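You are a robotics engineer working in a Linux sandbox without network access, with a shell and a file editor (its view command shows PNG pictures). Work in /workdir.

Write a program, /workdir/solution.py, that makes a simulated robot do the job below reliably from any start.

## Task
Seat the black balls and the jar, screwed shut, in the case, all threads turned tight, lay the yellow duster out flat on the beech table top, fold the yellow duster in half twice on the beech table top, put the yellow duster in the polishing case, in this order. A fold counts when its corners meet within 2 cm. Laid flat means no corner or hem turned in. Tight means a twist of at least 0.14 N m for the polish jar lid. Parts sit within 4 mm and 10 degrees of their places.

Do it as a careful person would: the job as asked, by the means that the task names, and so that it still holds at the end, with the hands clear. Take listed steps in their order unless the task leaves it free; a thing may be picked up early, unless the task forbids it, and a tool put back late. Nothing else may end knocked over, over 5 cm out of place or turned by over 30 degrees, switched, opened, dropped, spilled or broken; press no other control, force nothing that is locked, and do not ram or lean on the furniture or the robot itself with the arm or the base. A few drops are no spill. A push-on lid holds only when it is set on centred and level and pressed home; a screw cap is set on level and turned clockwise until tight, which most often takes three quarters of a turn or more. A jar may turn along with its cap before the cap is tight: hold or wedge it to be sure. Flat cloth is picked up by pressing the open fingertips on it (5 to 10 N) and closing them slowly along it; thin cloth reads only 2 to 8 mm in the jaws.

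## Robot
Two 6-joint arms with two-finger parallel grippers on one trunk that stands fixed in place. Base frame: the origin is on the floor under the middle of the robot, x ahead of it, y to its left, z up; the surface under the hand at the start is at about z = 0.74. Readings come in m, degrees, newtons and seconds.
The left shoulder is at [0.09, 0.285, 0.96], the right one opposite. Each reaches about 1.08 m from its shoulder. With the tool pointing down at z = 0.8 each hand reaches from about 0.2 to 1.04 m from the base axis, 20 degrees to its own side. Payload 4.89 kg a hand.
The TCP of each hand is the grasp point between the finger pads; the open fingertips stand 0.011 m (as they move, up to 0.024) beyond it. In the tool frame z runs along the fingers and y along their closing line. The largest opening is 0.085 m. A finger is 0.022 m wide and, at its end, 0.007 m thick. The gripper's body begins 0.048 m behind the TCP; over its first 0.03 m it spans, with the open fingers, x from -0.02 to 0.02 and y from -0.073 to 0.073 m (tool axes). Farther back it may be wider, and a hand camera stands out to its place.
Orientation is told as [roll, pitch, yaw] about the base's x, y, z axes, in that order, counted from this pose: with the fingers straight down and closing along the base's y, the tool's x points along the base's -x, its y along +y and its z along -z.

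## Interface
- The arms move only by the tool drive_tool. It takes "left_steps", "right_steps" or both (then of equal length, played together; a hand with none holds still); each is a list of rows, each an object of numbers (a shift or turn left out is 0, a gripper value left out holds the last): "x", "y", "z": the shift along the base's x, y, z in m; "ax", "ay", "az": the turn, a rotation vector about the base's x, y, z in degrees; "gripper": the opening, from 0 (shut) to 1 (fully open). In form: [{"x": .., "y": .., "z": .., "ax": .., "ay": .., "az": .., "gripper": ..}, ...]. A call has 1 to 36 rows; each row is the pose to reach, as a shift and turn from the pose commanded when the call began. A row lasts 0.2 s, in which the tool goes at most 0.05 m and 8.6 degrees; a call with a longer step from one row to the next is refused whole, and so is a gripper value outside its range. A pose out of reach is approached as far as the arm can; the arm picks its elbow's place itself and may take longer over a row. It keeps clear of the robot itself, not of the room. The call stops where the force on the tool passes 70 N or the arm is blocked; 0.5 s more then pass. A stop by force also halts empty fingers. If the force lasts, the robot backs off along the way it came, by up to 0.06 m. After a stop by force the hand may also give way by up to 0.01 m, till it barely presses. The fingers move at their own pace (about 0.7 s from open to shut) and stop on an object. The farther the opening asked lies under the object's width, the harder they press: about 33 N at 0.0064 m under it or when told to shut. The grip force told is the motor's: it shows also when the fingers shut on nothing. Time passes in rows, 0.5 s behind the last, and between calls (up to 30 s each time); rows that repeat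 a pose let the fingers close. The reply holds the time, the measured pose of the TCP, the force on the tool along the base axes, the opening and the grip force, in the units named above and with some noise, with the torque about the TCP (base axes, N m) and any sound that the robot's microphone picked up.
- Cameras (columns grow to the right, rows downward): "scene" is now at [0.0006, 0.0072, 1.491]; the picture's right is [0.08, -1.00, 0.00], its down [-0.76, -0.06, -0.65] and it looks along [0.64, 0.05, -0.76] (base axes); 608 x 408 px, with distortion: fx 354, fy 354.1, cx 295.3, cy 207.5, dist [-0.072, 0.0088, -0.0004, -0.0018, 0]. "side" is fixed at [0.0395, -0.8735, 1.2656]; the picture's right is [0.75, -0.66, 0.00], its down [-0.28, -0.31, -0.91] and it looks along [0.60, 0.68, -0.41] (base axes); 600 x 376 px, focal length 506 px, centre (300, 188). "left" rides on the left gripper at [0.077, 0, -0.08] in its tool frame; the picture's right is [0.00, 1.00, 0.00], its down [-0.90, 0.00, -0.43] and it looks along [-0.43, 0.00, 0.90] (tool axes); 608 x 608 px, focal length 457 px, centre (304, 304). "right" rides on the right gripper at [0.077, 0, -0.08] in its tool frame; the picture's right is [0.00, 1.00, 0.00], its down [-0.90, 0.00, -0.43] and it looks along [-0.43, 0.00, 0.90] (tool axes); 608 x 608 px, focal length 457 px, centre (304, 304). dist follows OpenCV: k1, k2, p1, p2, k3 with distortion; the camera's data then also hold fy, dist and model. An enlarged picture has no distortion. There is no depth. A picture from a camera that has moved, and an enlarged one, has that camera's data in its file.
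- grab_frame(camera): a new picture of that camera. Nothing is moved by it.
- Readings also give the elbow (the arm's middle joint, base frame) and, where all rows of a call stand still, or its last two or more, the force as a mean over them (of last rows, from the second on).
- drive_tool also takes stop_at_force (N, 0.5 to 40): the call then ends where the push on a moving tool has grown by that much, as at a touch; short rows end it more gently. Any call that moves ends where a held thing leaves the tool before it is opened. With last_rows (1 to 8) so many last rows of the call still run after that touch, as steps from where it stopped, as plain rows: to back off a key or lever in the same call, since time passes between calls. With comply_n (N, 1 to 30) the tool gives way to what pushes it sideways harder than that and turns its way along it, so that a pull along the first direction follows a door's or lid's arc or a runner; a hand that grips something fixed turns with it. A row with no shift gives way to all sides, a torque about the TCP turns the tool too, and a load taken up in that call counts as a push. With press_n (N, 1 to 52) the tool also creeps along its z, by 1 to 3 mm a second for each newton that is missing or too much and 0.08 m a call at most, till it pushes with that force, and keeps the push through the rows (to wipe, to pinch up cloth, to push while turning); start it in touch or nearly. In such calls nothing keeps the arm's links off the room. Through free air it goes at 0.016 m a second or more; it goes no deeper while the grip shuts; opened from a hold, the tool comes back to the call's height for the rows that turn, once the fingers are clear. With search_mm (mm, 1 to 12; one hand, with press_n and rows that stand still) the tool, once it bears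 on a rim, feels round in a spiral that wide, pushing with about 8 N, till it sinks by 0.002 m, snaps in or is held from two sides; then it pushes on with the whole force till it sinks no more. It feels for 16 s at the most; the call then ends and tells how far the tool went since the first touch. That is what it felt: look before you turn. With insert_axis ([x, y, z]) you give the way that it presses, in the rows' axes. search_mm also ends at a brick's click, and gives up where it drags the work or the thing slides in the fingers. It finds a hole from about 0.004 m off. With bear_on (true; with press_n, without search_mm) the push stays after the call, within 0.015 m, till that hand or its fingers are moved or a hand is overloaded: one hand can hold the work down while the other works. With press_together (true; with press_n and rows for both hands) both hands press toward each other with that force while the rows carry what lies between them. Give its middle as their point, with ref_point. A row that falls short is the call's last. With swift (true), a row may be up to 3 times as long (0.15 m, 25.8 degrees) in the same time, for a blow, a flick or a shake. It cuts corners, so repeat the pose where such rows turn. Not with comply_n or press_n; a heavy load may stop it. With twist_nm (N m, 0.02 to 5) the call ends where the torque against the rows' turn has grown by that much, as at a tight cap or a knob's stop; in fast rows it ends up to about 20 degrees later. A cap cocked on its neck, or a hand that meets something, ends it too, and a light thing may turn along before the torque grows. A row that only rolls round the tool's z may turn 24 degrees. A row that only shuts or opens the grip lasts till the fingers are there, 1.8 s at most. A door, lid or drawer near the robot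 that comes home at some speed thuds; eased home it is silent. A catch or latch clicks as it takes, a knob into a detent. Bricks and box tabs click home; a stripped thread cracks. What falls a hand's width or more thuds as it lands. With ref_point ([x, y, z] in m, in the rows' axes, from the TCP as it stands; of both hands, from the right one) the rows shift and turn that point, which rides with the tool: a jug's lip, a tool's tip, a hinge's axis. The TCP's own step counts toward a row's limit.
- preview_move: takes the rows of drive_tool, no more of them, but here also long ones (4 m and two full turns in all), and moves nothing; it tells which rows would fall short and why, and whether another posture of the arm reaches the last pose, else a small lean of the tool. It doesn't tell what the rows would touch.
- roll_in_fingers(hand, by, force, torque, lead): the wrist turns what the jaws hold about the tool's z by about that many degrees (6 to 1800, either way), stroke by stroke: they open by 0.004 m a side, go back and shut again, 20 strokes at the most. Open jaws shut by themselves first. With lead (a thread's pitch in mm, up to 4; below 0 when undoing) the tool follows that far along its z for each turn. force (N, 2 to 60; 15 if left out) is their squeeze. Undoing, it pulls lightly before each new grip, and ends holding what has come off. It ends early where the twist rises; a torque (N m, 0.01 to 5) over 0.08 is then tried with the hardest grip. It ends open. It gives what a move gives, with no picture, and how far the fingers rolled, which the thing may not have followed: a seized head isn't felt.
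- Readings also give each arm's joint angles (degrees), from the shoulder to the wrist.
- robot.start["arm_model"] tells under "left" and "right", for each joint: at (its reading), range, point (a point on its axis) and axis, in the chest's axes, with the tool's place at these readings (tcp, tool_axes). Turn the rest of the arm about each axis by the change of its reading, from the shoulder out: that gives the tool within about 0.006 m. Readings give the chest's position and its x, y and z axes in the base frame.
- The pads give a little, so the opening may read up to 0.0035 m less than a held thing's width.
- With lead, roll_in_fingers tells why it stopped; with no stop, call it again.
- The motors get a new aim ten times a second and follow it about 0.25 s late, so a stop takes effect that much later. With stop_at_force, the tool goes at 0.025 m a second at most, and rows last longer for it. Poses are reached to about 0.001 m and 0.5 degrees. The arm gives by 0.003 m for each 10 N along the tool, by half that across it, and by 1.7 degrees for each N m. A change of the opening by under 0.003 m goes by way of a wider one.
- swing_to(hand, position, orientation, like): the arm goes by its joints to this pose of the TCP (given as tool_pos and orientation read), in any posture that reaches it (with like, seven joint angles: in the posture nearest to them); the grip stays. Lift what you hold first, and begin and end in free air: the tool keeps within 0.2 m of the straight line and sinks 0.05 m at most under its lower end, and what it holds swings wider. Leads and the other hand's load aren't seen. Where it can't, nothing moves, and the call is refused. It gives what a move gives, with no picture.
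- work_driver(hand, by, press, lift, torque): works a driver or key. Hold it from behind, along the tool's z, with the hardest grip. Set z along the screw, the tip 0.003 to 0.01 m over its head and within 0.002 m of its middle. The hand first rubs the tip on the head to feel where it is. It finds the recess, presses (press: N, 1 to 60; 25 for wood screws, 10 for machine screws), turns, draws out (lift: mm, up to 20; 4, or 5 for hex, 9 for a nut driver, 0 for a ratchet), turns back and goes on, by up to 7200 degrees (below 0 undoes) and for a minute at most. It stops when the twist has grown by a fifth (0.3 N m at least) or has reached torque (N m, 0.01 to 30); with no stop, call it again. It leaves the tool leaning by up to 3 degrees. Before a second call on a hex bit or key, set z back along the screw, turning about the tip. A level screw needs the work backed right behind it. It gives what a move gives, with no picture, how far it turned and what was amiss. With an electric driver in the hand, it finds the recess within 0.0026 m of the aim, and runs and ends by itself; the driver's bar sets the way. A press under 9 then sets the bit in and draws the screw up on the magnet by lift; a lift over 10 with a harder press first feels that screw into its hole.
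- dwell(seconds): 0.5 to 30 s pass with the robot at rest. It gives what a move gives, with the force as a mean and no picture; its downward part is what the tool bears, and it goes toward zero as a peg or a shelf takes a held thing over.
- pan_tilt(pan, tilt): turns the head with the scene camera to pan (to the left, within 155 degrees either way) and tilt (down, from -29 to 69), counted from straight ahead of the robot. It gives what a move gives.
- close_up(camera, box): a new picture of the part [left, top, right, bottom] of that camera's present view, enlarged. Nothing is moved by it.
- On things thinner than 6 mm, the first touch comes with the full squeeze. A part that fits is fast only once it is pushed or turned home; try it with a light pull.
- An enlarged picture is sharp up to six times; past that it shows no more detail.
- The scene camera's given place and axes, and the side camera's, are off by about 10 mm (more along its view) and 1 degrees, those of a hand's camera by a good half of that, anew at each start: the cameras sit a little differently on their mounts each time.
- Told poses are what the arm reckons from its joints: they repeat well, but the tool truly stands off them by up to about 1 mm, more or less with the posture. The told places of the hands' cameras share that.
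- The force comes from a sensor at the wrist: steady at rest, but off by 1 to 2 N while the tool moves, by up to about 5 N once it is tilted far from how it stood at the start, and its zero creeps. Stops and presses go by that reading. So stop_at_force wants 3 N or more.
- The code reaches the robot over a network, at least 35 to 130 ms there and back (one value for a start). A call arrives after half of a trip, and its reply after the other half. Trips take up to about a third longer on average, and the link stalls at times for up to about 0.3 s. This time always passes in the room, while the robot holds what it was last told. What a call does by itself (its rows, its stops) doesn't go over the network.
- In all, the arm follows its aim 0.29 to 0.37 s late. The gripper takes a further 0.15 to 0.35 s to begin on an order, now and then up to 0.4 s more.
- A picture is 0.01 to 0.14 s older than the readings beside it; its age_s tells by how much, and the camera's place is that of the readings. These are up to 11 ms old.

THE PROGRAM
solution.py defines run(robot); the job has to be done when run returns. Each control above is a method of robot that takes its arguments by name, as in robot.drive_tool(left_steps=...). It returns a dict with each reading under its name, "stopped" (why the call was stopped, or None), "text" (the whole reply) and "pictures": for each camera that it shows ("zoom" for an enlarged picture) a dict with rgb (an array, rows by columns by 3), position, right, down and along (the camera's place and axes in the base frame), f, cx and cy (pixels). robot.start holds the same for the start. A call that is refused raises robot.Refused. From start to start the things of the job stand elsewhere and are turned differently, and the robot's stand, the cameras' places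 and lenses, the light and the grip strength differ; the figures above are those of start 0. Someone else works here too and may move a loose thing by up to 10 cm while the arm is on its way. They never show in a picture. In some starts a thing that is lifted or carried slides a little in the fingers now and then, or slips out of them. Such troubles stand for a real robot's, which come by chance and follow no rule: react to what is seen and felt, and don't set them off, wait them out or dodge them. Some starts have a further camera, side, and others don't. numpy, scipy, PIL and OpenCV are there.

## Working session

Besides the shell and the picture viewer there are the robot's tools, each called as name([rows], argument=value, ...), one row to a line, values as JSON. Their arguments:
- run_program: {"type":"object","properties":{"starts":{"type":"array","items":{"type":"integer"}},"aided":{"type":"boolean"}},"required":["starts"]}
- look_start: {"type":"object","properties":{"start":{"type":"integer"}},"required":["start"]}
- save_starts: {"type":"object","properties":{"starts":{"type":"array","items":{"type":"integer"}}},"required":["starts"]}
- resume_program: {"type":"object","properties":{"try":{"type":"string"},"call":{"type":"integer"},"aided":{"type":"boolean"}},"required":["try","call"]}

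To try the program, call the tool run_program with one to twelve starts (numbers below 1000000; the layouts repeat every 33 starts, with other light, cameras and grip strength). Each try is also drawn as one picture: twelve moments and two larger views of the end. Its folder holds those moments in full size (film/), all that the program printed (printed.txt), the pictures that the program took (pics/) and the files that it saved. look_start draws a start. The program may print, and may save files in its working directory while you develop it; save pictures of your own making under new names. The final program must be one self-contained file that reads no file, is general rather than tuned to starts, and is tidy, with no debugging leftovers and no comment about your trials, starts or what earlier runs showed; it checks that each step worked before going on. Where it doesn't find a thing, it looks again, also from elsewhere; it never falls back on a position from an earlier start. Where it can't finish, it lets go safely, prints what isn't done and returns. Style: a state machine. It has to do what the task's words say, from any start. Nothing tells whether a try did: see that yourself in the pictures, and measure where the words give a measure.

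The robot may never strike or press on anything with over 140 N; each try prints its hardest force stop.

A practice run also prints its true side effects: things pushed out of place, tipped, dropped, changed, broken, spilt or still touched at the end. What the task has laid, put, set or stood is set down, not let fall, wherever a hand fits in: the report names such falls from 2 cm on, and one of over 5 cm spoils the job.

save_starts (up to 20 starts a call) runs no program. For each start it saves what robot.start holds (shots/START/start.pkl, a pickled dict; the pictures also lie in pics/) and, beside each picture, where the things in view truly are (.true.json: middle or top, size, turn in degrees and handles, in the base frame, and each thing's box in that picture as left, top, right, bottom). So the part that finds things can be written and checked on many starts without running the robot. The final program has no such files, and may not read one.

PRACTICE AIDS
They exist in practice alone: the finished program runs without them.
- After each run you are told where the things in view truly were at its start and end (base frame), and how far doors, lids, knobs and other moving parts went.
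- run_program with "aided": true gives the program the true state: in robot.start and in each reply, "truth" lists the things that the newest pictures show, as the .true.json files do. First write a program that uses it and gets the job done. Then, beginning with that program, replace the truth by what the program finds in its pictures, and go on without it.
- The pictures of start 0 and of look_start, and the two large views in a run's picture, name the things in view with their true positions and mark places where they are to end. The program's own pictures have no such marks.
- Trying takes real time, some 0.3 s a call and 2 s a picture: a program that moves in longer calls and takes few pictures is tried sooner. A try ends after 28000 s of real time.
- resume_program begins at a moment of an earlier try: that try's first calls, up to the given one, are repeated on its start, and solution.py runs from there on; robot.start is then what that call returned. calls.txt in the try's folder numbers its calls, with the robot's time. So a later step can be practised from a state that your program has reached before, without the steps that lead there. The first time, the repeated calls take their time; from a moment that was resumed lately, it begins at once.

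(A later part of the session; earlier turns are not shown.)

```bash
cd /workdir && cat src/i_folder.py
```

```text
# ---------------------------------------------------------------- spreading, folding and stowing

PINCH_DEPTH, SPINE_DEPTH, SPINE_WIDTH = 0.015, 0.011, 0.065
OVERHANG, BRINK_GAP = 0.028, 0.005


class Folder:
    """Spreads, folds and stows the duster."""

    def __init__(self, bench):
        self.bench, self.rig, self.fingers = bench, bench.rig, Fingers(bench.rig)
        self.site = self.place = None
        self.hangs = self.strokes = self.spins = 0
        self.spines, self.held, self.tried = [], [], []

    def laid(self, place, move, spines=()):
        """Notes where a move has left the duster, where it held it, and the bearings of the spines of its folds."""
        self.place, self.spines = place, list(spines)
        self.held = [place_of(TIP, route[-1])[:2] for route in move.routes.values()]
        self.tried, self.strokes, self.spins = [], 0, 0

    def choose_site(self):
        """The place and direction for spreading the duster that both hands reach best."""
        bench, choices = self.bench, []
        for along, turn in itertools.product(np.arange(-0.5, 0.5, 0.02), range(-60, 61, 30)):
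            depth = 0.05 + DUSTER_SIDE / 2 * abs(heading(turn)).sum()
            site = Frame(bench.table.to_base([depth - bench.half[0], along]), bench.table.angle + turn)
            corners = site.to_base(rectangle(DUSTER_SIDE / 2))
            room = self.room_by_case(site.origin) - 0.002 * abs(turn)
            if abs(along) < bench.half[1] - 0.23 and room > 0.21:
                reach = max(distance(corner, self.rig.arms[hand].base[:2]) for corner, hand in zip(corners[::3], HANDS))
                choices.append((max(reach, 0.9) + 0.01 * reach - 0.3 * min(room, 0.27) + abs(turn) / 900, site))
        return min(choices, key=lambda choice: choice[0])[1]

    def trail(self, length):
        """Frames and heights that let this much hanging cloth down before the table and draw it onto the edge."""
        table, site = self.bench.table, self.site
        slant = (site.angle - table.angle) / 2
        depth, along = table.to_local(site.origin) + (self.bench.half[0], 0)
        edge = table.to_base([-self.bench.half[0], along - depth * np.tan(np.radians(slant))])
        before = Frame(edge - 0.04 * table.axes[0], table.angle)
        return [(before, length + 0.05), (before, length - 0.08),
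                (Frame(edge + 0.2 * length * table.axes[0], table.angle + 0.7 * slant), 0.05)]

    def ahead(self, along):
        return Frame(self.site.to_base([along, 0]), self.site.angle)

    def see(self):
        """The duster's shape, from a view of all of it."""
        bench = self.bench
        self.site = self.site or self.choose_site()
        wide = (find_duster(view, view.ground(view.centre), 0.5, 0.002) for view in bench.search_views())
        known = [] if self.place is None else [self.place]
        for place in itertools.chain(known, (shape.centre for shape in wide if shape)):
            for _ in range(3):
                shape = find_duster(bench.overview(place, 0.52, lean=-12), place)
                if shape is None or shape.is_whole() and distance(shape.centre, place) < 0.08:
                    break
                place = shape.centre
            if shape:
                self.place = shape.centre
                DBG.cloth("seen"); DBG.pics[-1]["tag"] = "duster"; DBG.seen = DBG.pics[-1]; DBG.note(folds=len(self.spines), cover=shape.cover); DBG.snap(self)  #DBG
                return shape
        raise Setback("the duster is not in sight")

    def draw_out(self, tip, floor=0.0):
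        """Hangs the duster from one tip and trails it over the site; tells whether that could be done."""
        middle = self.site.origin + 0.02 * self.away()
        way = unit(self.bench.table.axes[0] + 0.7 * self.away())
        point, turn = tip.point + PINCH_DEPTH * tip.inward, wrap(bearing(-way) - bearing(tip.inward))
        stops = [stop(point, 0.06), stop((point + self.place) / 2, 0.25)]
        stops += [stop(middle + along * way, height, turn) for along, height in (
            (-0.14, 0.41), (-0.14, 0.38), (0.14, 0.035), (0.15, 0.004), (0.24, 0.004))]
        move = self.fingers.plan([Hold(point, bearing(tip.inward), PINCH_WIDTH, stops)], slack=45)
        if move:
            DBG.note(op="single", picks=[tip.point], cost=move.cost)  #DBG
            self.tried.append(tip.point)
            self.fingers.pinch(move, PINCH_WIDTH, floor)
            self.fingers.carry(move, last=-4, pace=0.035)
            self.hangs = 0
            self.laid(middle + 0.05 * way, move)
            self.fingers.unpinch(move, PINCH_WIDTH)
        return bool(move)

    def hem(self, tips):
        """The frame midway between two tips that faces away from the rest of the duster."""
        a, b = (tip.point for tip in tips)
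        out = heading(bearing(a - b) + 90)
        return Frame((a + b) / 2, bearing(out * np.sign(out @ (a - self.place))))

    def hang_plan(self, tips):
        """A move that lifts the duster by two tips and draws it over the table's edge onto the site, same side up."""
        hem, holds = self.hem(tips), []
        if abs(wrap(self.bench.table.angle - hem.angle)) > 110:
            return None
        way = [(Frame(hem.to_base([-0.02, 0]), hem.angle), 0.04),
               (Frame((hem.origin + self.place) / 2, hem.angle), 0.28),
               *self.trail(DUSTER_SIDE), (self.ahead(0.06), 0.02), (self.ahead(0.05), 0.004), (self.ahead(0.15), 0.004)]
        for tip in tips:
            point = tip.point + PINCH_DEPTH * tip.inward
            closing = hem.angle + 180 + 20 * np.sign(hem.to_local(point)[1])
            holds.append(Hold(point, closing, PINCH_WIDTH, carried(point, hem, way)))
        return self.fingers.plan(holds, slack=45)

    def lay_out(self, shape, tips):
        """Lays the duster out by two tips, or first turns it for that; tells whether either could be done."""
        move, facing = self.hang_plan(tips), self.hem(tips).angle
        if self.spins < 2 and (move is None or move.cost > 2.6 + self.spins and abs(wrap(facing - self.site.angle)) > 30):
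            self.spins += 1
            self.slide(Frame(self.place, facing), self.ahead(-0.02), lag=40 * shape.cover)
            return True
        if move is None:
            return False
        DBG.note(op="pair", picks=[tip.point for tip in tips], cost=move.cost, ends=[r[-1] for r in move.routes.values()])  #DBG
        self.tried += [tip.point for tip in tips]
        self.fingers.pinch(move, PINCH_WIDTH)
        self.hangs += 1
        self.fingers.carry(move, last=7, pace=0.035)
        slack = DUSTER_SIDE - 0.005 - distance(tips[0].point, tips[1].point)
        if slack > 0.01:
            move = self.fingers.stretch(move, slack)
        self.fingers.carry(move, first=7, last=-4, pace=0.03)
        self.laid(self.ahead(-0.02).origin, move)
        self.fingers.unpinch(move, PINCH_WIDTH)
        return True

    def smooth(self, corner, inward, reach):
        """Pins the cloth with one finger this far inside a corner, and strokes it lightly outward with the other."""
        move = self.fingers.plan([Hold(corner, bearing(inward), reach, [stop(corner, 0.03)])], slack=30)
        if move:
            (hand, route), = move.routes.items()
            poses = [shifted(pose, np.r_[np.zeros(4), -1.8 * inward]) for pose in route[1::-1]]
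            self.fingers.begin(move._replace(routes={hand: poses}), (0.003, reach), STROKE_FORCE + 1)
            self.fingers.withdraw([hand])

    def tidy(self, shape):
        """Strokes out the corners of a nearly flat duster that fall short; tells whether there were any."""
        dents = [(corner, -depth_in(shape.outline, corner)) for corner in shape.corners()]
        dents = [(corner, dent) for corner, dent in dents if 0.007 < dent < 0.05]
        self.strokes += 1
        for corner, dent in dents:
            DBG.note(op="smooth", picks=[d[0] for d in dents])  #DBG
            inward = unit(shape.centre - corner)
            self.smooth(corner + max(0.0, 2 * dent - 0.065) * inward, inward, min(0.08, 0.04 + 2 * dent))
        return bool(dents)

    def retried(self, tip, deeper=0.0):
        """A tip, taken further in and valued less for each time that the fingers missed it."""
        misses = sum(distance(tip.point, point) < 0.03 for point in self.tried)
        point = self.bench.on_table(tip.point + (deeper + 0.005 * misses) * tip.inward, 0.0)
        return Tip(point, tip.inward, tip.merit - 0.4 * misses)

    def hem_merit(self, shape, tips):
        """The log of the odds that two tips are the ends of one hem, less if it has to be turned or was just held."""
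        a, b = (tip.point for tip in tips)
        across = Frame(a, bearing(b - a)).to_local(shape.outline)[:, 1]
        bulge, misfit = min(across.max(), -across.min()), abs(shape.way_round(a, b) - 0.29)
        merit = 0.8 * sum(tip.merit for tip in tips) - 0.87 * np.log(10 * misfit + 0.1) - 24 * bulge
        again = sum(distance(point, held) < 0.06 for point in (a, b) for held in self.held) >= 2
        turn = abs(wrap(self.hem(tips).angle - self.site.angle))
        return merit - 200 * max(distance(a, b) - 0.297, 0) - 2 * again - (0.2 + self.spins) * turn / 120

    def spread(self, shape):
        """Opens the duster further: by two tips, or by one where that has long been in vain."""
        if len(self.spines) == 2:
            self.hangs = math.inf
        self.spines = []
        if min(map(self.room_by_case, shape.outline[::10])) < 0.005:
            tips = [self.retried(tip, 0.015) for tip in shape.tips()]
            if any(self.draw_out(tip, CASE_HEIGHT) for tip in sorted(tips, key=lambda tip: -tip.merit)):
                return
        if shape.cover > 0.88 and not self.strokes and self.tidy(shape):
            return
        tips = [self.retried(tip) for tip in shape.tips() if self.room_by_case(tip.point) > 0.025]
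        pairs = [(a, b) for a, b in itertools.combinations(tips, 2) if 0.15 < distance(a.point, b.point) < 0.315]
        pairs.sort(key=lambda pair: -self.hem_merit(shape, pair))
        patience = np.interp(shape.cover, (0.3, 0.6, 0.9), (3, 6, 12))
        if self.hangs < patience and any(self.lay_out(shape, pair) for pair in pairs[:5]):
            return
        tips.sort(key=lambda tip: -tip.merit - 15 * distance(tip.point, shape.centre))
        if not any(map(self.draw_out, tips)):
            raise Setback("no tip of the duster is in reach")

    def away(self):
        """The way from the case toward the site, square to the case's side."""
        case = self.bench.case
        return max((sign * axis for axis in case.axes for sign in (1, -1)),
                   key=lambda way: way @ (self.site.origin - case.origin))

    def turn_over_plan(self, brink, length):
        """A move that takes the end that overhangs at a brink and lays it on the other, this far in."""
        start, held = brink.to_base([BRINK_GAP, 0]), DUSTER_SIDE - length - BRINK_GAP
        run = length + BRINK_GAP - held - 0.007
        approach = [above(brink.to_base([out, 0]), height)
                    for out, height in ((0.045, -0.028), (BRINK_GAP + 0.003, -0.026), (BRINK_GAP, 0.002))]
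        for first in (70, 63, 56, 49):
            arc = ((0, 0, first), (0.04, 0.12, 0.75 * first), (0.2, 0.28, 22), (0.5, 0.38, 0), (0.8, 0.28, -22),
                   (0.98, 0.11, -45), (1, 0, -52))
            move = self.fingers.edge_plan(approach, [
                stop(start - along * run * brink.axes[0], 0.009 + rise * run, lean=-lean * brink.axes[0])
                for along, rise, lean in arc])
            if move:
                return move._replace(cost=-first)
        return None

    def choose_brink(self):
        """A place on the table's edge, facing outward, from which a hand can make the second fold."""
        bench, choices = self.bench, []
        for turn, along in itertools.product((90, 180, 270), np.arange(-0.5, 0.5, 0.02)):
            depth, width = bench.half[::-1] if turn % 180 else bench.half
            side = Frame(bench.table.origin, bench.table.angle + turn)
            brink = Frame(side.to_base([depth, along]), side.angle)
            if abs(along) < width - 0.1 and self.room_by_case(brink.to_base([-0.2, 0])) > 0.22:
                move = self.turn_over_plan(brink, DUSTER_SIDE - OVERHANG)
                if move:
                    detour = distance(brink.origin, self.site.origin) + abs(brink.axes[0] @ self.site.axes[0])
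                    choices.append((move.cost + 30 * detour, brink))
        if not choices:
            raise Setback("no edge of the table is in reach")
        return min(choices, key=lambda choice: choice[0])[1]

    def halving_plan(self, ends):
        """A move that lifts the duster by the ends of a midline and draws it, doubled, onto the site."""
        line, angle = unit(ends[1] - ends[0]), self.bench.table.angle
        first = Frame(ends.mean(axis=0), angle + wrap(bearing(line) + 90 - angle, 180))
        way = [(first, 0.06), (first, 0.18), *self.trail(DUSTER_SIDE / 2), (self.ahead(0.01), 0.025),
               (self.ahead(0.035), 0.004)]
        holds = []
        for point in (ends[0] + 0.017 * line, ends[1] - 0.017 * line):
            stops = np.array(carried(point, first, way))
            stops[-3:, 4:] = -35 * self.site.axes[0]
            holds.append(Hold(point, first.angle, 0.0, stops))
        move = self.fingers.plan(holds)
        return move and move._replace(cost=move.cost + abs(first.angle - angle) / 60)

    def fold_once(self, shape):
        """Lifts the duster along its midline, so that it hangs double, and lays it down."""
        middles = midpoints(shape.outline[cdist(shape.corners(), shape.outline).argmin(axis=1)])
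        move = cheapest(self.halving_plan(ends) for ends in (middles[::2], middles[1::2]))
        if move is None:
            self.slide(box_around(shape.outline, self.site.angle)[0], self.site)
            return
        self.bench.overview(self.place, 0.5, -80); DBG.pics[-1]["tag"] = "side"  #DBG
        DBG.note(op="fold1", picks=[place_of(TIP, r[0])[:2] for r in move.routes.values()], cost=move.cost)  #DBG
        self.fingers.pinch(move, 0.034)
        self.fingers.carry(move, last=7)
        self.fingers.carry(move, first=7)
        self.laid(self.ahead(-0.035).origin, move, [self.site.angle])
        self.fingers.brush_off(HANDS, self.site.axes[0], 0.009)

    def fold_twice(self, shape):
        """Slides one end of the halved duster over the table's edge, takes it there and lays it on the other."""
        brink, middles = self.choose_brink(), midpoints(shape.corners())
        inner, outer = sorted(max(middles[::2], middles[1::2], key=lambda ends: distance(*ends)), key=brink.axes[0].dot)
        way, length = unit(outer - inner), -brink.to_local(inner)[0] - 0.003 * bool(self.tried)
        move = self.turn_over_plan(Frame(inner + length * way, bearing(way)), length)
        if move is None or abs(wrap(bearing(way) - brink.angle)) > 6 or abs(length + OVERHANG - DUSTER_SIDE) > 0.007:
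            self.slide(Frame(inner + (DUSTER_SIDE - 0.1) * way, bearing(way)),
                       Frame(brink.to_base([OVERHANG - 0.1, 0]), brink.angle))
            return
        DBG.note(op="fold2", picks=[inner, outer])  #DBG
        self.tried.append(outer)
        self.fingers.clamp(move)
        self.fingers.check_hold(move.routes, TWO_LAYERS if len(self.tried) < 3 else 0.0)
        self.fingers.carry(move, first=3, pace=0.02)
        self.laid(inner + DUSTER_SIDE / 4 * way, move, [*self.spines, bearing(way)])
        DBG.pic(next(iter(move.routes)), "laid")  #DBG
        self.fingers.brush_off(move.routes, -way, 0.015)

    def room_by_case(self, point):
        return -depth_in(self.bench.case.to_base(rectangle(CASE_HALF)), point)

    def slide(self, start, goal, lag=0.0):
        """Slides the duster, whose rim may lag in a turn, from one frame to another or as far as a hand reaches well."""
        plans = []
        for share in (1.0, 0.7, 0.5, 0.3):
            shift, turn = share * (goal.origin - start.origin), share * wrap(goal.angle - start.angle)
            move = self.fingers.slide_plan(start.origin, start.origin + shift, turn, np.clip(turn / 2, -lag, lag))
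            plans.append((move.cost - share if move else np.inf, move, shift, turn))
        _, move, shift, turn = min(plans, key=lambda plan: plan[0])
        DBG.note(op="slide", cost=move and move.cost)  #DBG
        self.fingers.slide(move)
        end = Frame(start.origin + shift, start.angle + turn)
        self.place, *self.held = end.to_base(start.to_local([self.place, *self.held]))
        self.spines = [spine + turn for spine in self.spines]

    def is_stowed(self, shape):
        return (abs(self.bench.case.to_local(shape.outline) - TRAY_AT) < TRAY_HALF + 0.002).all()

    def stow(self, shape):
        """Slides the folded duster up to the case, pinches its spine and draws it low over the rim into the tray."""
        tray = Frame(self.bench.case.to_base(TRAY_AT), bearing(-self.away()))
        box, half = box_around(shape.outline, self.spines[1])
        point = max(midpoints(shape.corners()), key=box.axes[0].dot) - SPINE_DEPTH * box.axes[0]
        turn, end = wrap(tray.angle - box.angle), half[0] - SPINE_DEPTH
        open_side = -0.012 * np.sign(heading(self.spines[0]) @ box.axes[1])
        ready, inside = Frame(tray.to_base([-0.23, open_side]), tray.angle), self.room_by_case(shape.centre) < 0.04
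        way = [] if inside else [(-0.05, open_side, 0.043)]
        way += [(end - 0.02, open_side, 0.028), (end, open_side, 0.015), (end, -open_side, 0.015)]
        stops = [stop(point + 0.01 * box.axes[0], 0.043)] + [stop(tray.to_base(at), rise, turn) for *at, rise in way]
        move = self.fingers.plan([Hold(point, box.angle + 90, 0.0, stops)])
        if not inside and (move is None or abs(turn) > 10 or distance(box.origin, ready.origin) > 0.02):
            self.slide(box, ready)
            return
        DBG.note(op="stow", picks=[point])  #DBG
        self.fingers.pinch(move, SPINE_WIDTH, 0.01)
        DBG.pic(next(iter(move.routes)), "laid")  #DBG
        self.fingers.carry(move, last=7, pace=0.015)
        DBG.pic(next(iter(move.routes)), "laid")  #DBG
        self.fingers.carry(move, first=7, last=-4, pace=0.015)
        DBG.pic(next(iter(move.routes)), "laid")  #DBG
        self.laid(tray.origin, move, [spine + turn for spine in self.spines])
        self.fingers.unpinch(move, SPINE_WIDTH)
```

```bash
cd /workdir && cat src/c_find.py src/d_parts.py src/e_duster.py src/f_bench.py
```

```text
# ---------------------------------------------------------------- camera mounts and the table

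def wood_grain(view, centre):
    plan = Plan(view, centre, 0.24, 0.0008)
    grain = cv2.GaussianBlur(plan.light, (0, 0), 0.8) - cv2.GaussianBlur(plan.light, (0, 0), 6)
    bare = cv2.morphologyEx((plan.wood() & (plan.red < 0.08)).astype(np.uint8), cv2.MORPH_CLOSE, plan.disc(0.008))
    return plan, grain, cv2.erode(bare, np.ones((41, 41), np.uint8))


def grain_matches(first, second, search, half=16):
    """The pixels at which two views show the same marks in the wood."""
    (plan, grain, bare), (other_plan, other_grain, other_bare) = first, second
    edge = half + search
    shared = np.pad((bare & other_bare)[edge:-edge, edge:-edge], edge)
    marks = cv2.goodFeaturesToTrack(grain, 50, 0.03, 15, mask=shared, blockSize=11)
    pairs = []
    for u, v in [] if marks is None else marks[:, 0].astype(int):
        fit = cv2.matchTemplate(other_grain[v - edge:v + edge + 1, u - edge:u + edge + 1],
                                grain[v - half:v + half + 1, u - half:u + half + 1], cv2.TM_CCOEFF_NORMED)
        _, peak, _, (a, b) = cv2.minMaxLoc(fit)
        if peak > 0.65 and min(a, b) > 0 and max(a, b) < 2 * search:
            before, after = np.array([fit[b, a - 1], fit[b - 1, a]]), np.array([fit[b, a + 1], fit[b + 1, a]])
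            fraction = (before - after) / (before + after - 2 * peak - 1e-6) / 2
            pairs.append([(u, v), fraction + (u + a - search, v + b - search)])
    points = above(plan.to_base(np.reshape(pairs, (-1, 2, 2))), 0.0)
    return plan.view.project(points[:, 0]), other_plan.view.project(points[:, 1])


def find_mount(shots, centre):
    """The shift and turn of a hand camera that make its pictures of the table agree, or None."""
    mount = np.zeros(6)
    for search in (36, 10, 5):
        grains = [wood_grain(View.of_hand(picture, pose, mount), centre) for picture, pose in shots]
        matches = [(i, j, *grain_matches(grains[i], grains[j], search))
                   for i, j in itertools.combinations(range(len(shots)), 2)]

        def misfit(trial):
            views = [View.of_hand(picture, pose, trial) for picture, pose in shots]
            return np.concatenate([(views[i].ground(a) - views[j].ground(b)).ravel() for i, j, a, b in matches]
                                  + [0.02 * trial]) * 1000

        for tolerance in (3.0, 0.5):
            mount = least_squares(misfit, mount, loss="cauchy", f_scale=tolerance, x_scale=0.01).x
    errors = abs(misfit(mount))
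    DBG.log("mount", mount, len(errors), np.median(errors))  #DBG
    return mount if (errors < 0.6).sum() > max(80, 0.6 * len(errors)) else None


def find_table(views):
    """The frame (x away from the robot) and half sizes of as much table top as the views show, or None."""
    plans = [Plan(view, (0.5, 0.0), 1.2, 0.004) for view in views]
    blobs = plans[0].blobs(np.any([plan.wood() for plan in plans], axis=0), speck=0.05)
    blobs = [blob for blob in blobs if area(blob) > 0.015 and cdist(blob[::4], blobs[0][::4]).min() < 0.25]
    if sum(map(area, blobs)) < 0.2:
        return None
    outline = hull(np.vstack(blobs))
    frame, half = box_around(outline, bearing(centroid(outline)))
    if half[0] > half[1]:
        frame, half = box_around(outline, frame.angle + 90 * np.sign(frame.axes[1] @ frame.origin))
    return frame, half - 0.005



# ---------------------------------------------------------------- the case and the parts in pictures

def hexagon(centre, flats, corner_bearing):
    return ring(centre, flats / np.sqrt(3), 6, corner_bearing)


def case_rims():
    """Points along the case's outer edge and its tray's rim, and the ways outward from them."""
    figures = rectangle(CASE_HALF), TRAY_AT + rectangle(TRAY_HALF)
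    marks = [(point, heading(bearing(b - a) + 90)) for figure in figures
             for a, b in zip(figure, np.roll(figure, 1, axis=0))
             for point in np.linspace(a, b, int(distance(a, b) / 0.003))[1:-1]]
    return np.moveaxis(marks, 1, 0)


RIM_POINTS, RIM_OUTWARD = case_rims()


def rim_contrast(view, case, spread):
    """How much lighter the picture is just outside the case's rims than just inside them."""
    outer, inner = (above(case.to_base(RIM_POINTS + side * RIM_OUTWARD), CASE_HEIGHT) for side in (spread, -spread))
    shown = view.shows(outer)
    step = np.log((view.sample(outer) + 8) / (view.sample(inner) + 8))
    return np.tanh(np.maximum(step[shown], 0) / 0.6).sum() / max(shown.sum(), 100)


def fit_case(view, case):
    """The case's frame near a rough one, and how clearly its rims show there."""
    def moved(change):
        return Frame(case.origin + change[:2] / 1000, case.angle + change[2] / 2)

    trials = np.array(list(itertools.product(range(-12, 13, 3), range(-9, 10, 3), (-5, 0, 5))), float)
    change = max(trials, key=lambda trial: rim_contrast(view, moved(trial), 0.0025))
    for spread in (0.002, 0.0007):
        simplex = change + np.vstack([np.zeros(3), np.eye(3)]) * spread * 600
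        change = minimize(lambda trial: -rim_contrast(view, moved(trial), spread), change, method="Nelder-Mead",
                          options={"initial_simplex": simplex, "xatol": 0.05, "fatol": 0.001}).x
    return moved(change), rim_contrast(view, moved(change), 0.0012)


def find_case(view, table):
    """The case's frame, with x toward its pocket, if a view shows all of it; else None."""
    plan = Plan(view, table.origin, 0.7, 0.002, CASE_HEIGHT)
    walnut = plan.seen & (plan.light < -0.55) & (abs(plan.red - 0.14) < 0.16) & (abs(plan.yellow + 0.02) < 0.18)
    for outline in plan.blobs(walnut, speck=0.014, crack=0.006):
        box, half = box_around(outline, table.angle)
        if abs(np.sort(half)[::-1] - CASE_HALF).max() < 0.015:
            lengthwise = box.angle + 90 * (half[1] > half[0])
            case, clarity = max((fit_case(view, Frame(box.origin, wrap(lengthwise + turn))) for turn in (0, 180)),
                                key=lambda fit: fit[1])
            DBG.log("case", case.origin, case.angle, clarity)  #DBG
            if clarity > 0.33:
                return case
    return None


def ball_mask(plan):
    ground = ndimage.grey_closing(plan.light, size=int(0.02 / plan.scale))
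    black = (plan.light < -0.8) & (plan.red + plan.yellow < -0.2) & (plan.red > -0.5)
    return ndimage.binary_fill_holes(black | (ground > -0.5) & (plan.light < ground - 0.7))


def polish_mask(plan):
    return (plan.light > -1.7) & (abs(plan.red - 0.04) < 0.125) & (plan.yellow < -0.15)


def lid_mask(plan):
    return plan.red > 0.33


# A part is found by a round mark of one colour: its mask, its radius, and how high over the part's foot it lies.
# The fingers take the part where it has this width, with their tips at this height over its foot.
Part = namedtuple("Part", "name mask radius mark height width tips seated")
BALL = Part("ball", ball_mask, 0.0057, 0.007, 2 * BALL_RADIUS, 2 * BALL_RADIUS, 0.0018, 0.0156)
JAR = Part("jar", polish_mask, POLISH_RADIUS, JAR_HEIGHT, JAR_HEIGHT, JAR_FLATS, 0.019, 0.005)
LID = Part("lid", lid_mask, LID_RADIUS, 0.0105, LID_HEIGHT, 2 * LID_RADIUS, 0.0025, 0.045)


def find_marks(view, part, centre, half, foot=0.0):
    """The places, nearest the centre first, where a view shows such a part, if its foot is at this height."""
    plan = Plan(view, centre, half, min(half / 250, 0.001), foot + part.mark)
    places = []
    for outline in plan.blobs(plan.seen & part.mask(plan), speck=0.5 * part.radius, crack=0.002):
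        size = np.sqrt(area(outline) / np.pi)
        place = centroid(outline)
        spokes = np.linalg.norm(outline - place, axis=1)
        if 0.7 < size / part.radius < 1.35 and spokes.min() > 0.55 * spokes.max():
            around = ring(place, 1.15 * size + 0.001)
            walled = plan.at((plan.red < -0.08) & (plan.light > -1.5), around).mean() > 0.25
            if plan.at(plan.seen, around).all() and (walled or part is not JAR):
                places.append(place)
    return sorted(places, key=lambda place: distance(place, centre[:2]))


def on_rest(view, place):
    """Whether a ball lies on the green rest."""
    plan = Plan(view, place, 0.03, 0.001, BALL_RADIUS)
    return plan.at(plan.red < -0.55, ring(place, 0.012)).mean() > 0.5


def jar_corner(view, place, foot=0.0):
    """The bearing of one of the six corners of the jar."""
    plan = Plan(view, place, 0.05, 0.0003, foot + JAR_SHOULDER)
    pale = np.clip(-(plan.yellow + 0.12) / 0.08, -1, 1)

    def agreement(angle):
        edges = np.vstack([above(hexagon(place, JAR_FLATS, angle), foot + height) for height in (0, JAR_SHOULDER)])
        return pale[plan.inside(hull(view.ground(view.project(edges), foot + JAR_SHOULDER)))].sum()

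    return float(np.argmax(ndimage.gaussian_filter1d([agreement(angle) for angle in range(60)], 2.0, mode="wrap")))


def slide_between(before, after, rim, search=30):
    """By how many pixels a held part, with this rim in the first view, has moved in the second."""
    first, second = (np.float32(np.pad(tones(view.rgb) * (0.15, 1, 1), [(search, search)] * 2 + [(0, 0)], "edge"))
                     for view in (before, after))
    left, top, width, height = cv2.boundingRect(before.project(rim))
    fit = cv2.matchTemplate(second[top:, left:][:height + 2 * search, :width + 2 * search],
                            first[top + search:, left + search:][:height, :width], cv2.TM_CCOEFF_NORMED)
    DBG.log("slide", np.subtract(cv2.minMaxLoc(fit)[3], search), fit.max())  #DBG
    return distance(cv2.minMaxLoc(fit)[3], (search, search))

# ---------------------------------------------------------------- the duster in pictures

Tip = namedtuple("Tip", "point inward merit")
# For no, one and two folds: the least and the most for the short and the long sides, and the deepest dent at a corner.
NEAT = (((0.284, 0.284), (0.304, 0.304), 0.009),
        ((0.138, 0.255), (0.153, 0.305), 0.018),
        ((0.137, 0.137), (0.156, 0.156), 0.014))


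def duster_mask(plan):
    tint = plan.yellow - plan.red
    possible = plan.seen & (plan.red > -0.25) & (plan.light > -2.0)
    surely = tint[possible & (tint > 0.28)]
    return possible & (tint > (np.clip(0.35 * np.median(surely), 0.14, 0.25) if len(surely) else 0.25))


def line_through(points):
    """The middle of a run of points, its direction from first to last, and their scatter about that line."""
    middle = points.mean(axis=0)
    _, spread, axes = np.linalg.svd(points - middle, full_matrices=False)
    return middle, axes[0] * np.sign(axes[0] @ (points[-1] - points[0])), spread[1] / np.sqrt(len(points))


def crossing(first, second):
    along = np.linalg.lstsq(np.c_[first[1], -second[1]], second[0] - first[0], rcond=None)[0][0]
    return first[0] + along * first[1]


class Shape:
    """The outline of the duster as it lies."""

    def __init__(self, outline, plan):
        self.plan = plan
        self.outline = resampled(ndimage.gaussian_filter1d(outline, 1.0, axis=0, mode="wrap"), 0.001)
        self.centre = centroid(outline)
        self.cover = area(outline) / DUSTER_SIDE ** 2

    def is_whole(self):
        """Whether the outline keeps clear of the picture's edges and of the robot's own parts."""
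        plan = self.plan
        hidden = (~plan.seen | (plan.light < -0.7) & (plan.yellow < -0.12)).astype(np.uint8)
        hidden = cv2.dilate(cv2.morphologyEx(hidden, cv2.MORPH_OPEN, plan.disc(0.012)), plan.disc(0.008))
        return plan.at(hidden, self.outline).sum() < 8

    def way_round(self, a, b):
        """The length of the shorter way along the outline from one point to another."""
        steps = np.ptp(cdist([a, b], self.outline).argmin(axis=1))
        return min(steps, len(self.outline) - steps) / 1000

    def skew(self, index, first, last):
        """How far the outline is off square at one of its points, judged over this range of steps either way."""
        back, ahead = (line_through(self.outline[(index + sense * np.arange(first, last)) % len(self.outline)])[1]
                       for sense in (-1, 1))
        return min(abs(abs(wrap(bearing(back) - bearing(ahead))) - 87), 60)

    def tips(self):
        """The outline's points, each with the log of its chance to be a corner of the cloth: square and even."""
        inner = ndimage.binary_erosion(self.plan.inside(self.outline), iterations=4)
        cloth, shade = self.plan.points[inner], (self.plan.light + self.plan.red / 2)[inner]
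        back, ahead = (np.roll(self.outline, shift, axis=0) - self.outline for shift in (12, -12))
        bend = np.linalg.norm(back + ahead, axis=1)
        tips = []
        for index in np.flatnonzero((bend > 0.006) & (bend == ndimage.maximum_filter1d(bend, 17, mode="wrap"))):
            point, inward = self.outline[index], unit(back[index] + ahead[index])
            near = shade[cdist([point], cloth)[0] < 0.035]
            if len(near) and depth_in(self.outline, point + 0.004 * inward) > 0:
                doubt = 0.022 * self.skew(index, 4, 32) + 0.039 * self.skew(index, 3, 16)
                doubt += 0.9 * np.log((near.std() + 0.001) / 0.11)
                tips.append(Tip(point, inward, -np.logaddexp(0, doubt)))
        return tips

    def corners(self):
        """The corners of the four-sided figure that the outline's sides follow, anticlockwise."""
        frame, half = box_around(self.outline, 0.0)
        local = frame.to_local(self.outline) / half
        sides = []
        for angle in (0, 90, 180, 270):
            out, along = local @ heading(angle), abs(local @ heading(angle + 90))
            sides.append(line_through(self.outline[(out > along) & (along < 0.8)]))
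        return np.array([crossing(sides[i], sides[(i + 1) % 4]) for i in range(4)])

    def is_folded(self, folds):
        """Whether this is the outline of the duster laid flat and then neatly halved so many times."""
        if not 0.85 < self.cover * 2 ** folds < 1.2:
            return False
        corners = self.corners()
        sides = np.sort(np.linalg.norm(corners - np.roll(corners, 1, axis=0), axis=1))
        dent = max(-depth_in(self.outline, corner) for corner in corners)
        DBG.note(sides=sides, dent=dent)  #DBG
        least, most, deepest = NEAT[folds]
        return dent < deepest and (sides[::2] > least).all() and (sides[1::2] < most).all()


def find_duster(view, centre, half=0.34, scale=0.001):
    """The duster's shape in a view, or None."""
    plan = Plan(view, centre, half, scale, height=0.002)
    blobs = plan.blobs(duster_mask(plan), speck=0.003, crack=0.003)
    return Shape(blobs[0], plan) if blobs and area(blobs[0]) > 0.003 else None


# ---------------------------------------------------------------- looking about

class Bench:
    """What is known of the table and the case, and the ways to look at them."""

    def __init__(self, rig):
        self.rig = rig
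        self.table = self.half = self.case = None
        self.views = []
        self.calibrated = set()

    def find_table(self, attempt):
        rig = self.rig
        views = [View(rig.robot.start["pictures"]["scene"])]
        if attempt:
            for pan in (-50, 50, 0):
                rig.call("pan_tilt", pan=pan, tilt=58 - 8 * attempt)
                views.append(View(rig.call("grab_frame", camera="scene")["pictures"]["scene"]))
        found = find_table(views)
        if found is None:
            raise Setback("the table is not in sight")
        self.table, self.half = found
        rig.facing = self.table.angle

    def on_table(self, point, margin):
        """The nearest point that lies this far inside the table's edges."""
        limit = self.half - margin
        return self.table.to_base(np.clip(self.table.to_local(point), -limit, limit))

    def calibrate(self, attempt):
        """Finds how each hand camera sits, from the grain of the table seen from five sides."""
        rig = self.rig
        for hand in [hand for hand in HANDS if hand not in self.calibrated]:
            arm = rig.arms[hand]
            way = heading(bearing(self.table.origin - arm.base[:2]) + 15 * (0, 1, -1)[attempt % 3])
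            spot = above(self.on_table(arm.base[:2] + (0.55 + 0.04 * attempt) * way, 0.14), 0.0)
            out = arm.azimuth(spot)
            shots = []
            for turn, reach, lean in ((0, 0.36, (0, 0)), (-75, 0.28, (0, 12)), (0, 0.27, (-15, 0)),
                                      (10, 0.30, (14, 0)), (75, 0.28, (0, -12))):
                view = rig.look(hand, spot, reach, out + turn, Frame((0, 0), out).to_base(lean))
                shots.append((view.picture, rig.pose(hand)))
            mount = find_mount(shots, spot)
            if mount is None:
                raise Setback(f"the {hand} camera's pictures do not agree")
            rig.mounts[hand] = mount
            self.calibrated.add(hand)

    def nearer_hand(self, point):
        return min(HANDS, key=lambda hand: distance(self.rig.arms[hand].base[:2], point[:2]))

    def overview(self, point, reach, turn=0.0, lean=0.0):
        """A view of a point of the table by the nearer hand, turned and leaning outward by so much."""
        hand = self.nearer_hand(point)
        azimuth = self.rig.arms[hand].azimuth(point)
        return self.rig.look(hand, above(point, 0.0), reach, azimuth + turn, lean * heading(azimuth))

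    def survey(self, attempt=0):
        """Takes pictures of the whole table top, and finds its edges and the case in them."""
        spots = np.array([[-0.4, 0.55], [-0.4, -0.05], [-0.4, -0.6]]) + 0.15 * heading(120 * attempt) * (attempt > 0)
        self.views = [self.overview(spot, 0.55) for spot in self.table.to_base(spots * self.half)]
        self.table, self.half = find_table(self.views) or (self.table, self.half)
        case = next(filter(None, (find_case(view, self.table) for view in self.views[::-1])), None)
        if case is None:
            raise Setback("the case is not in sight")
        self.case = case

    def search_views(self):
        """Yields views of the table: those at hand, then new ones, then closer ones from other sides."""
        yield from self.views[::-1]
        self.survey()
        yield from self.views[::-1]
        for along, depth in itertools.product(np.linspace(-0.8, 0.8, 5), (-0.55, 0.4)):
            yield self.overview(self.table.to_base(self.half * (depth, along)), 0.36, turn=60 * np.sign(depth))

    def see_case(self):
        """Measures the case anew; returns a close view of its seats."""
        for _ in range(2):
            view = self.overview(self.case.to_base(POCKET_AT - (0.015, 0)), 0.26)
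            case, clarity = fit_case(view, self.case)
            DBG.log("case", case.origin, case.angle, clarity); DBG.pics[-1]["tag"] = "case"  #DBG
            if clarity > 0.33:
                self.case = case
                return view
            self.survey()
        raise Setback("the case's rims do not show")
```

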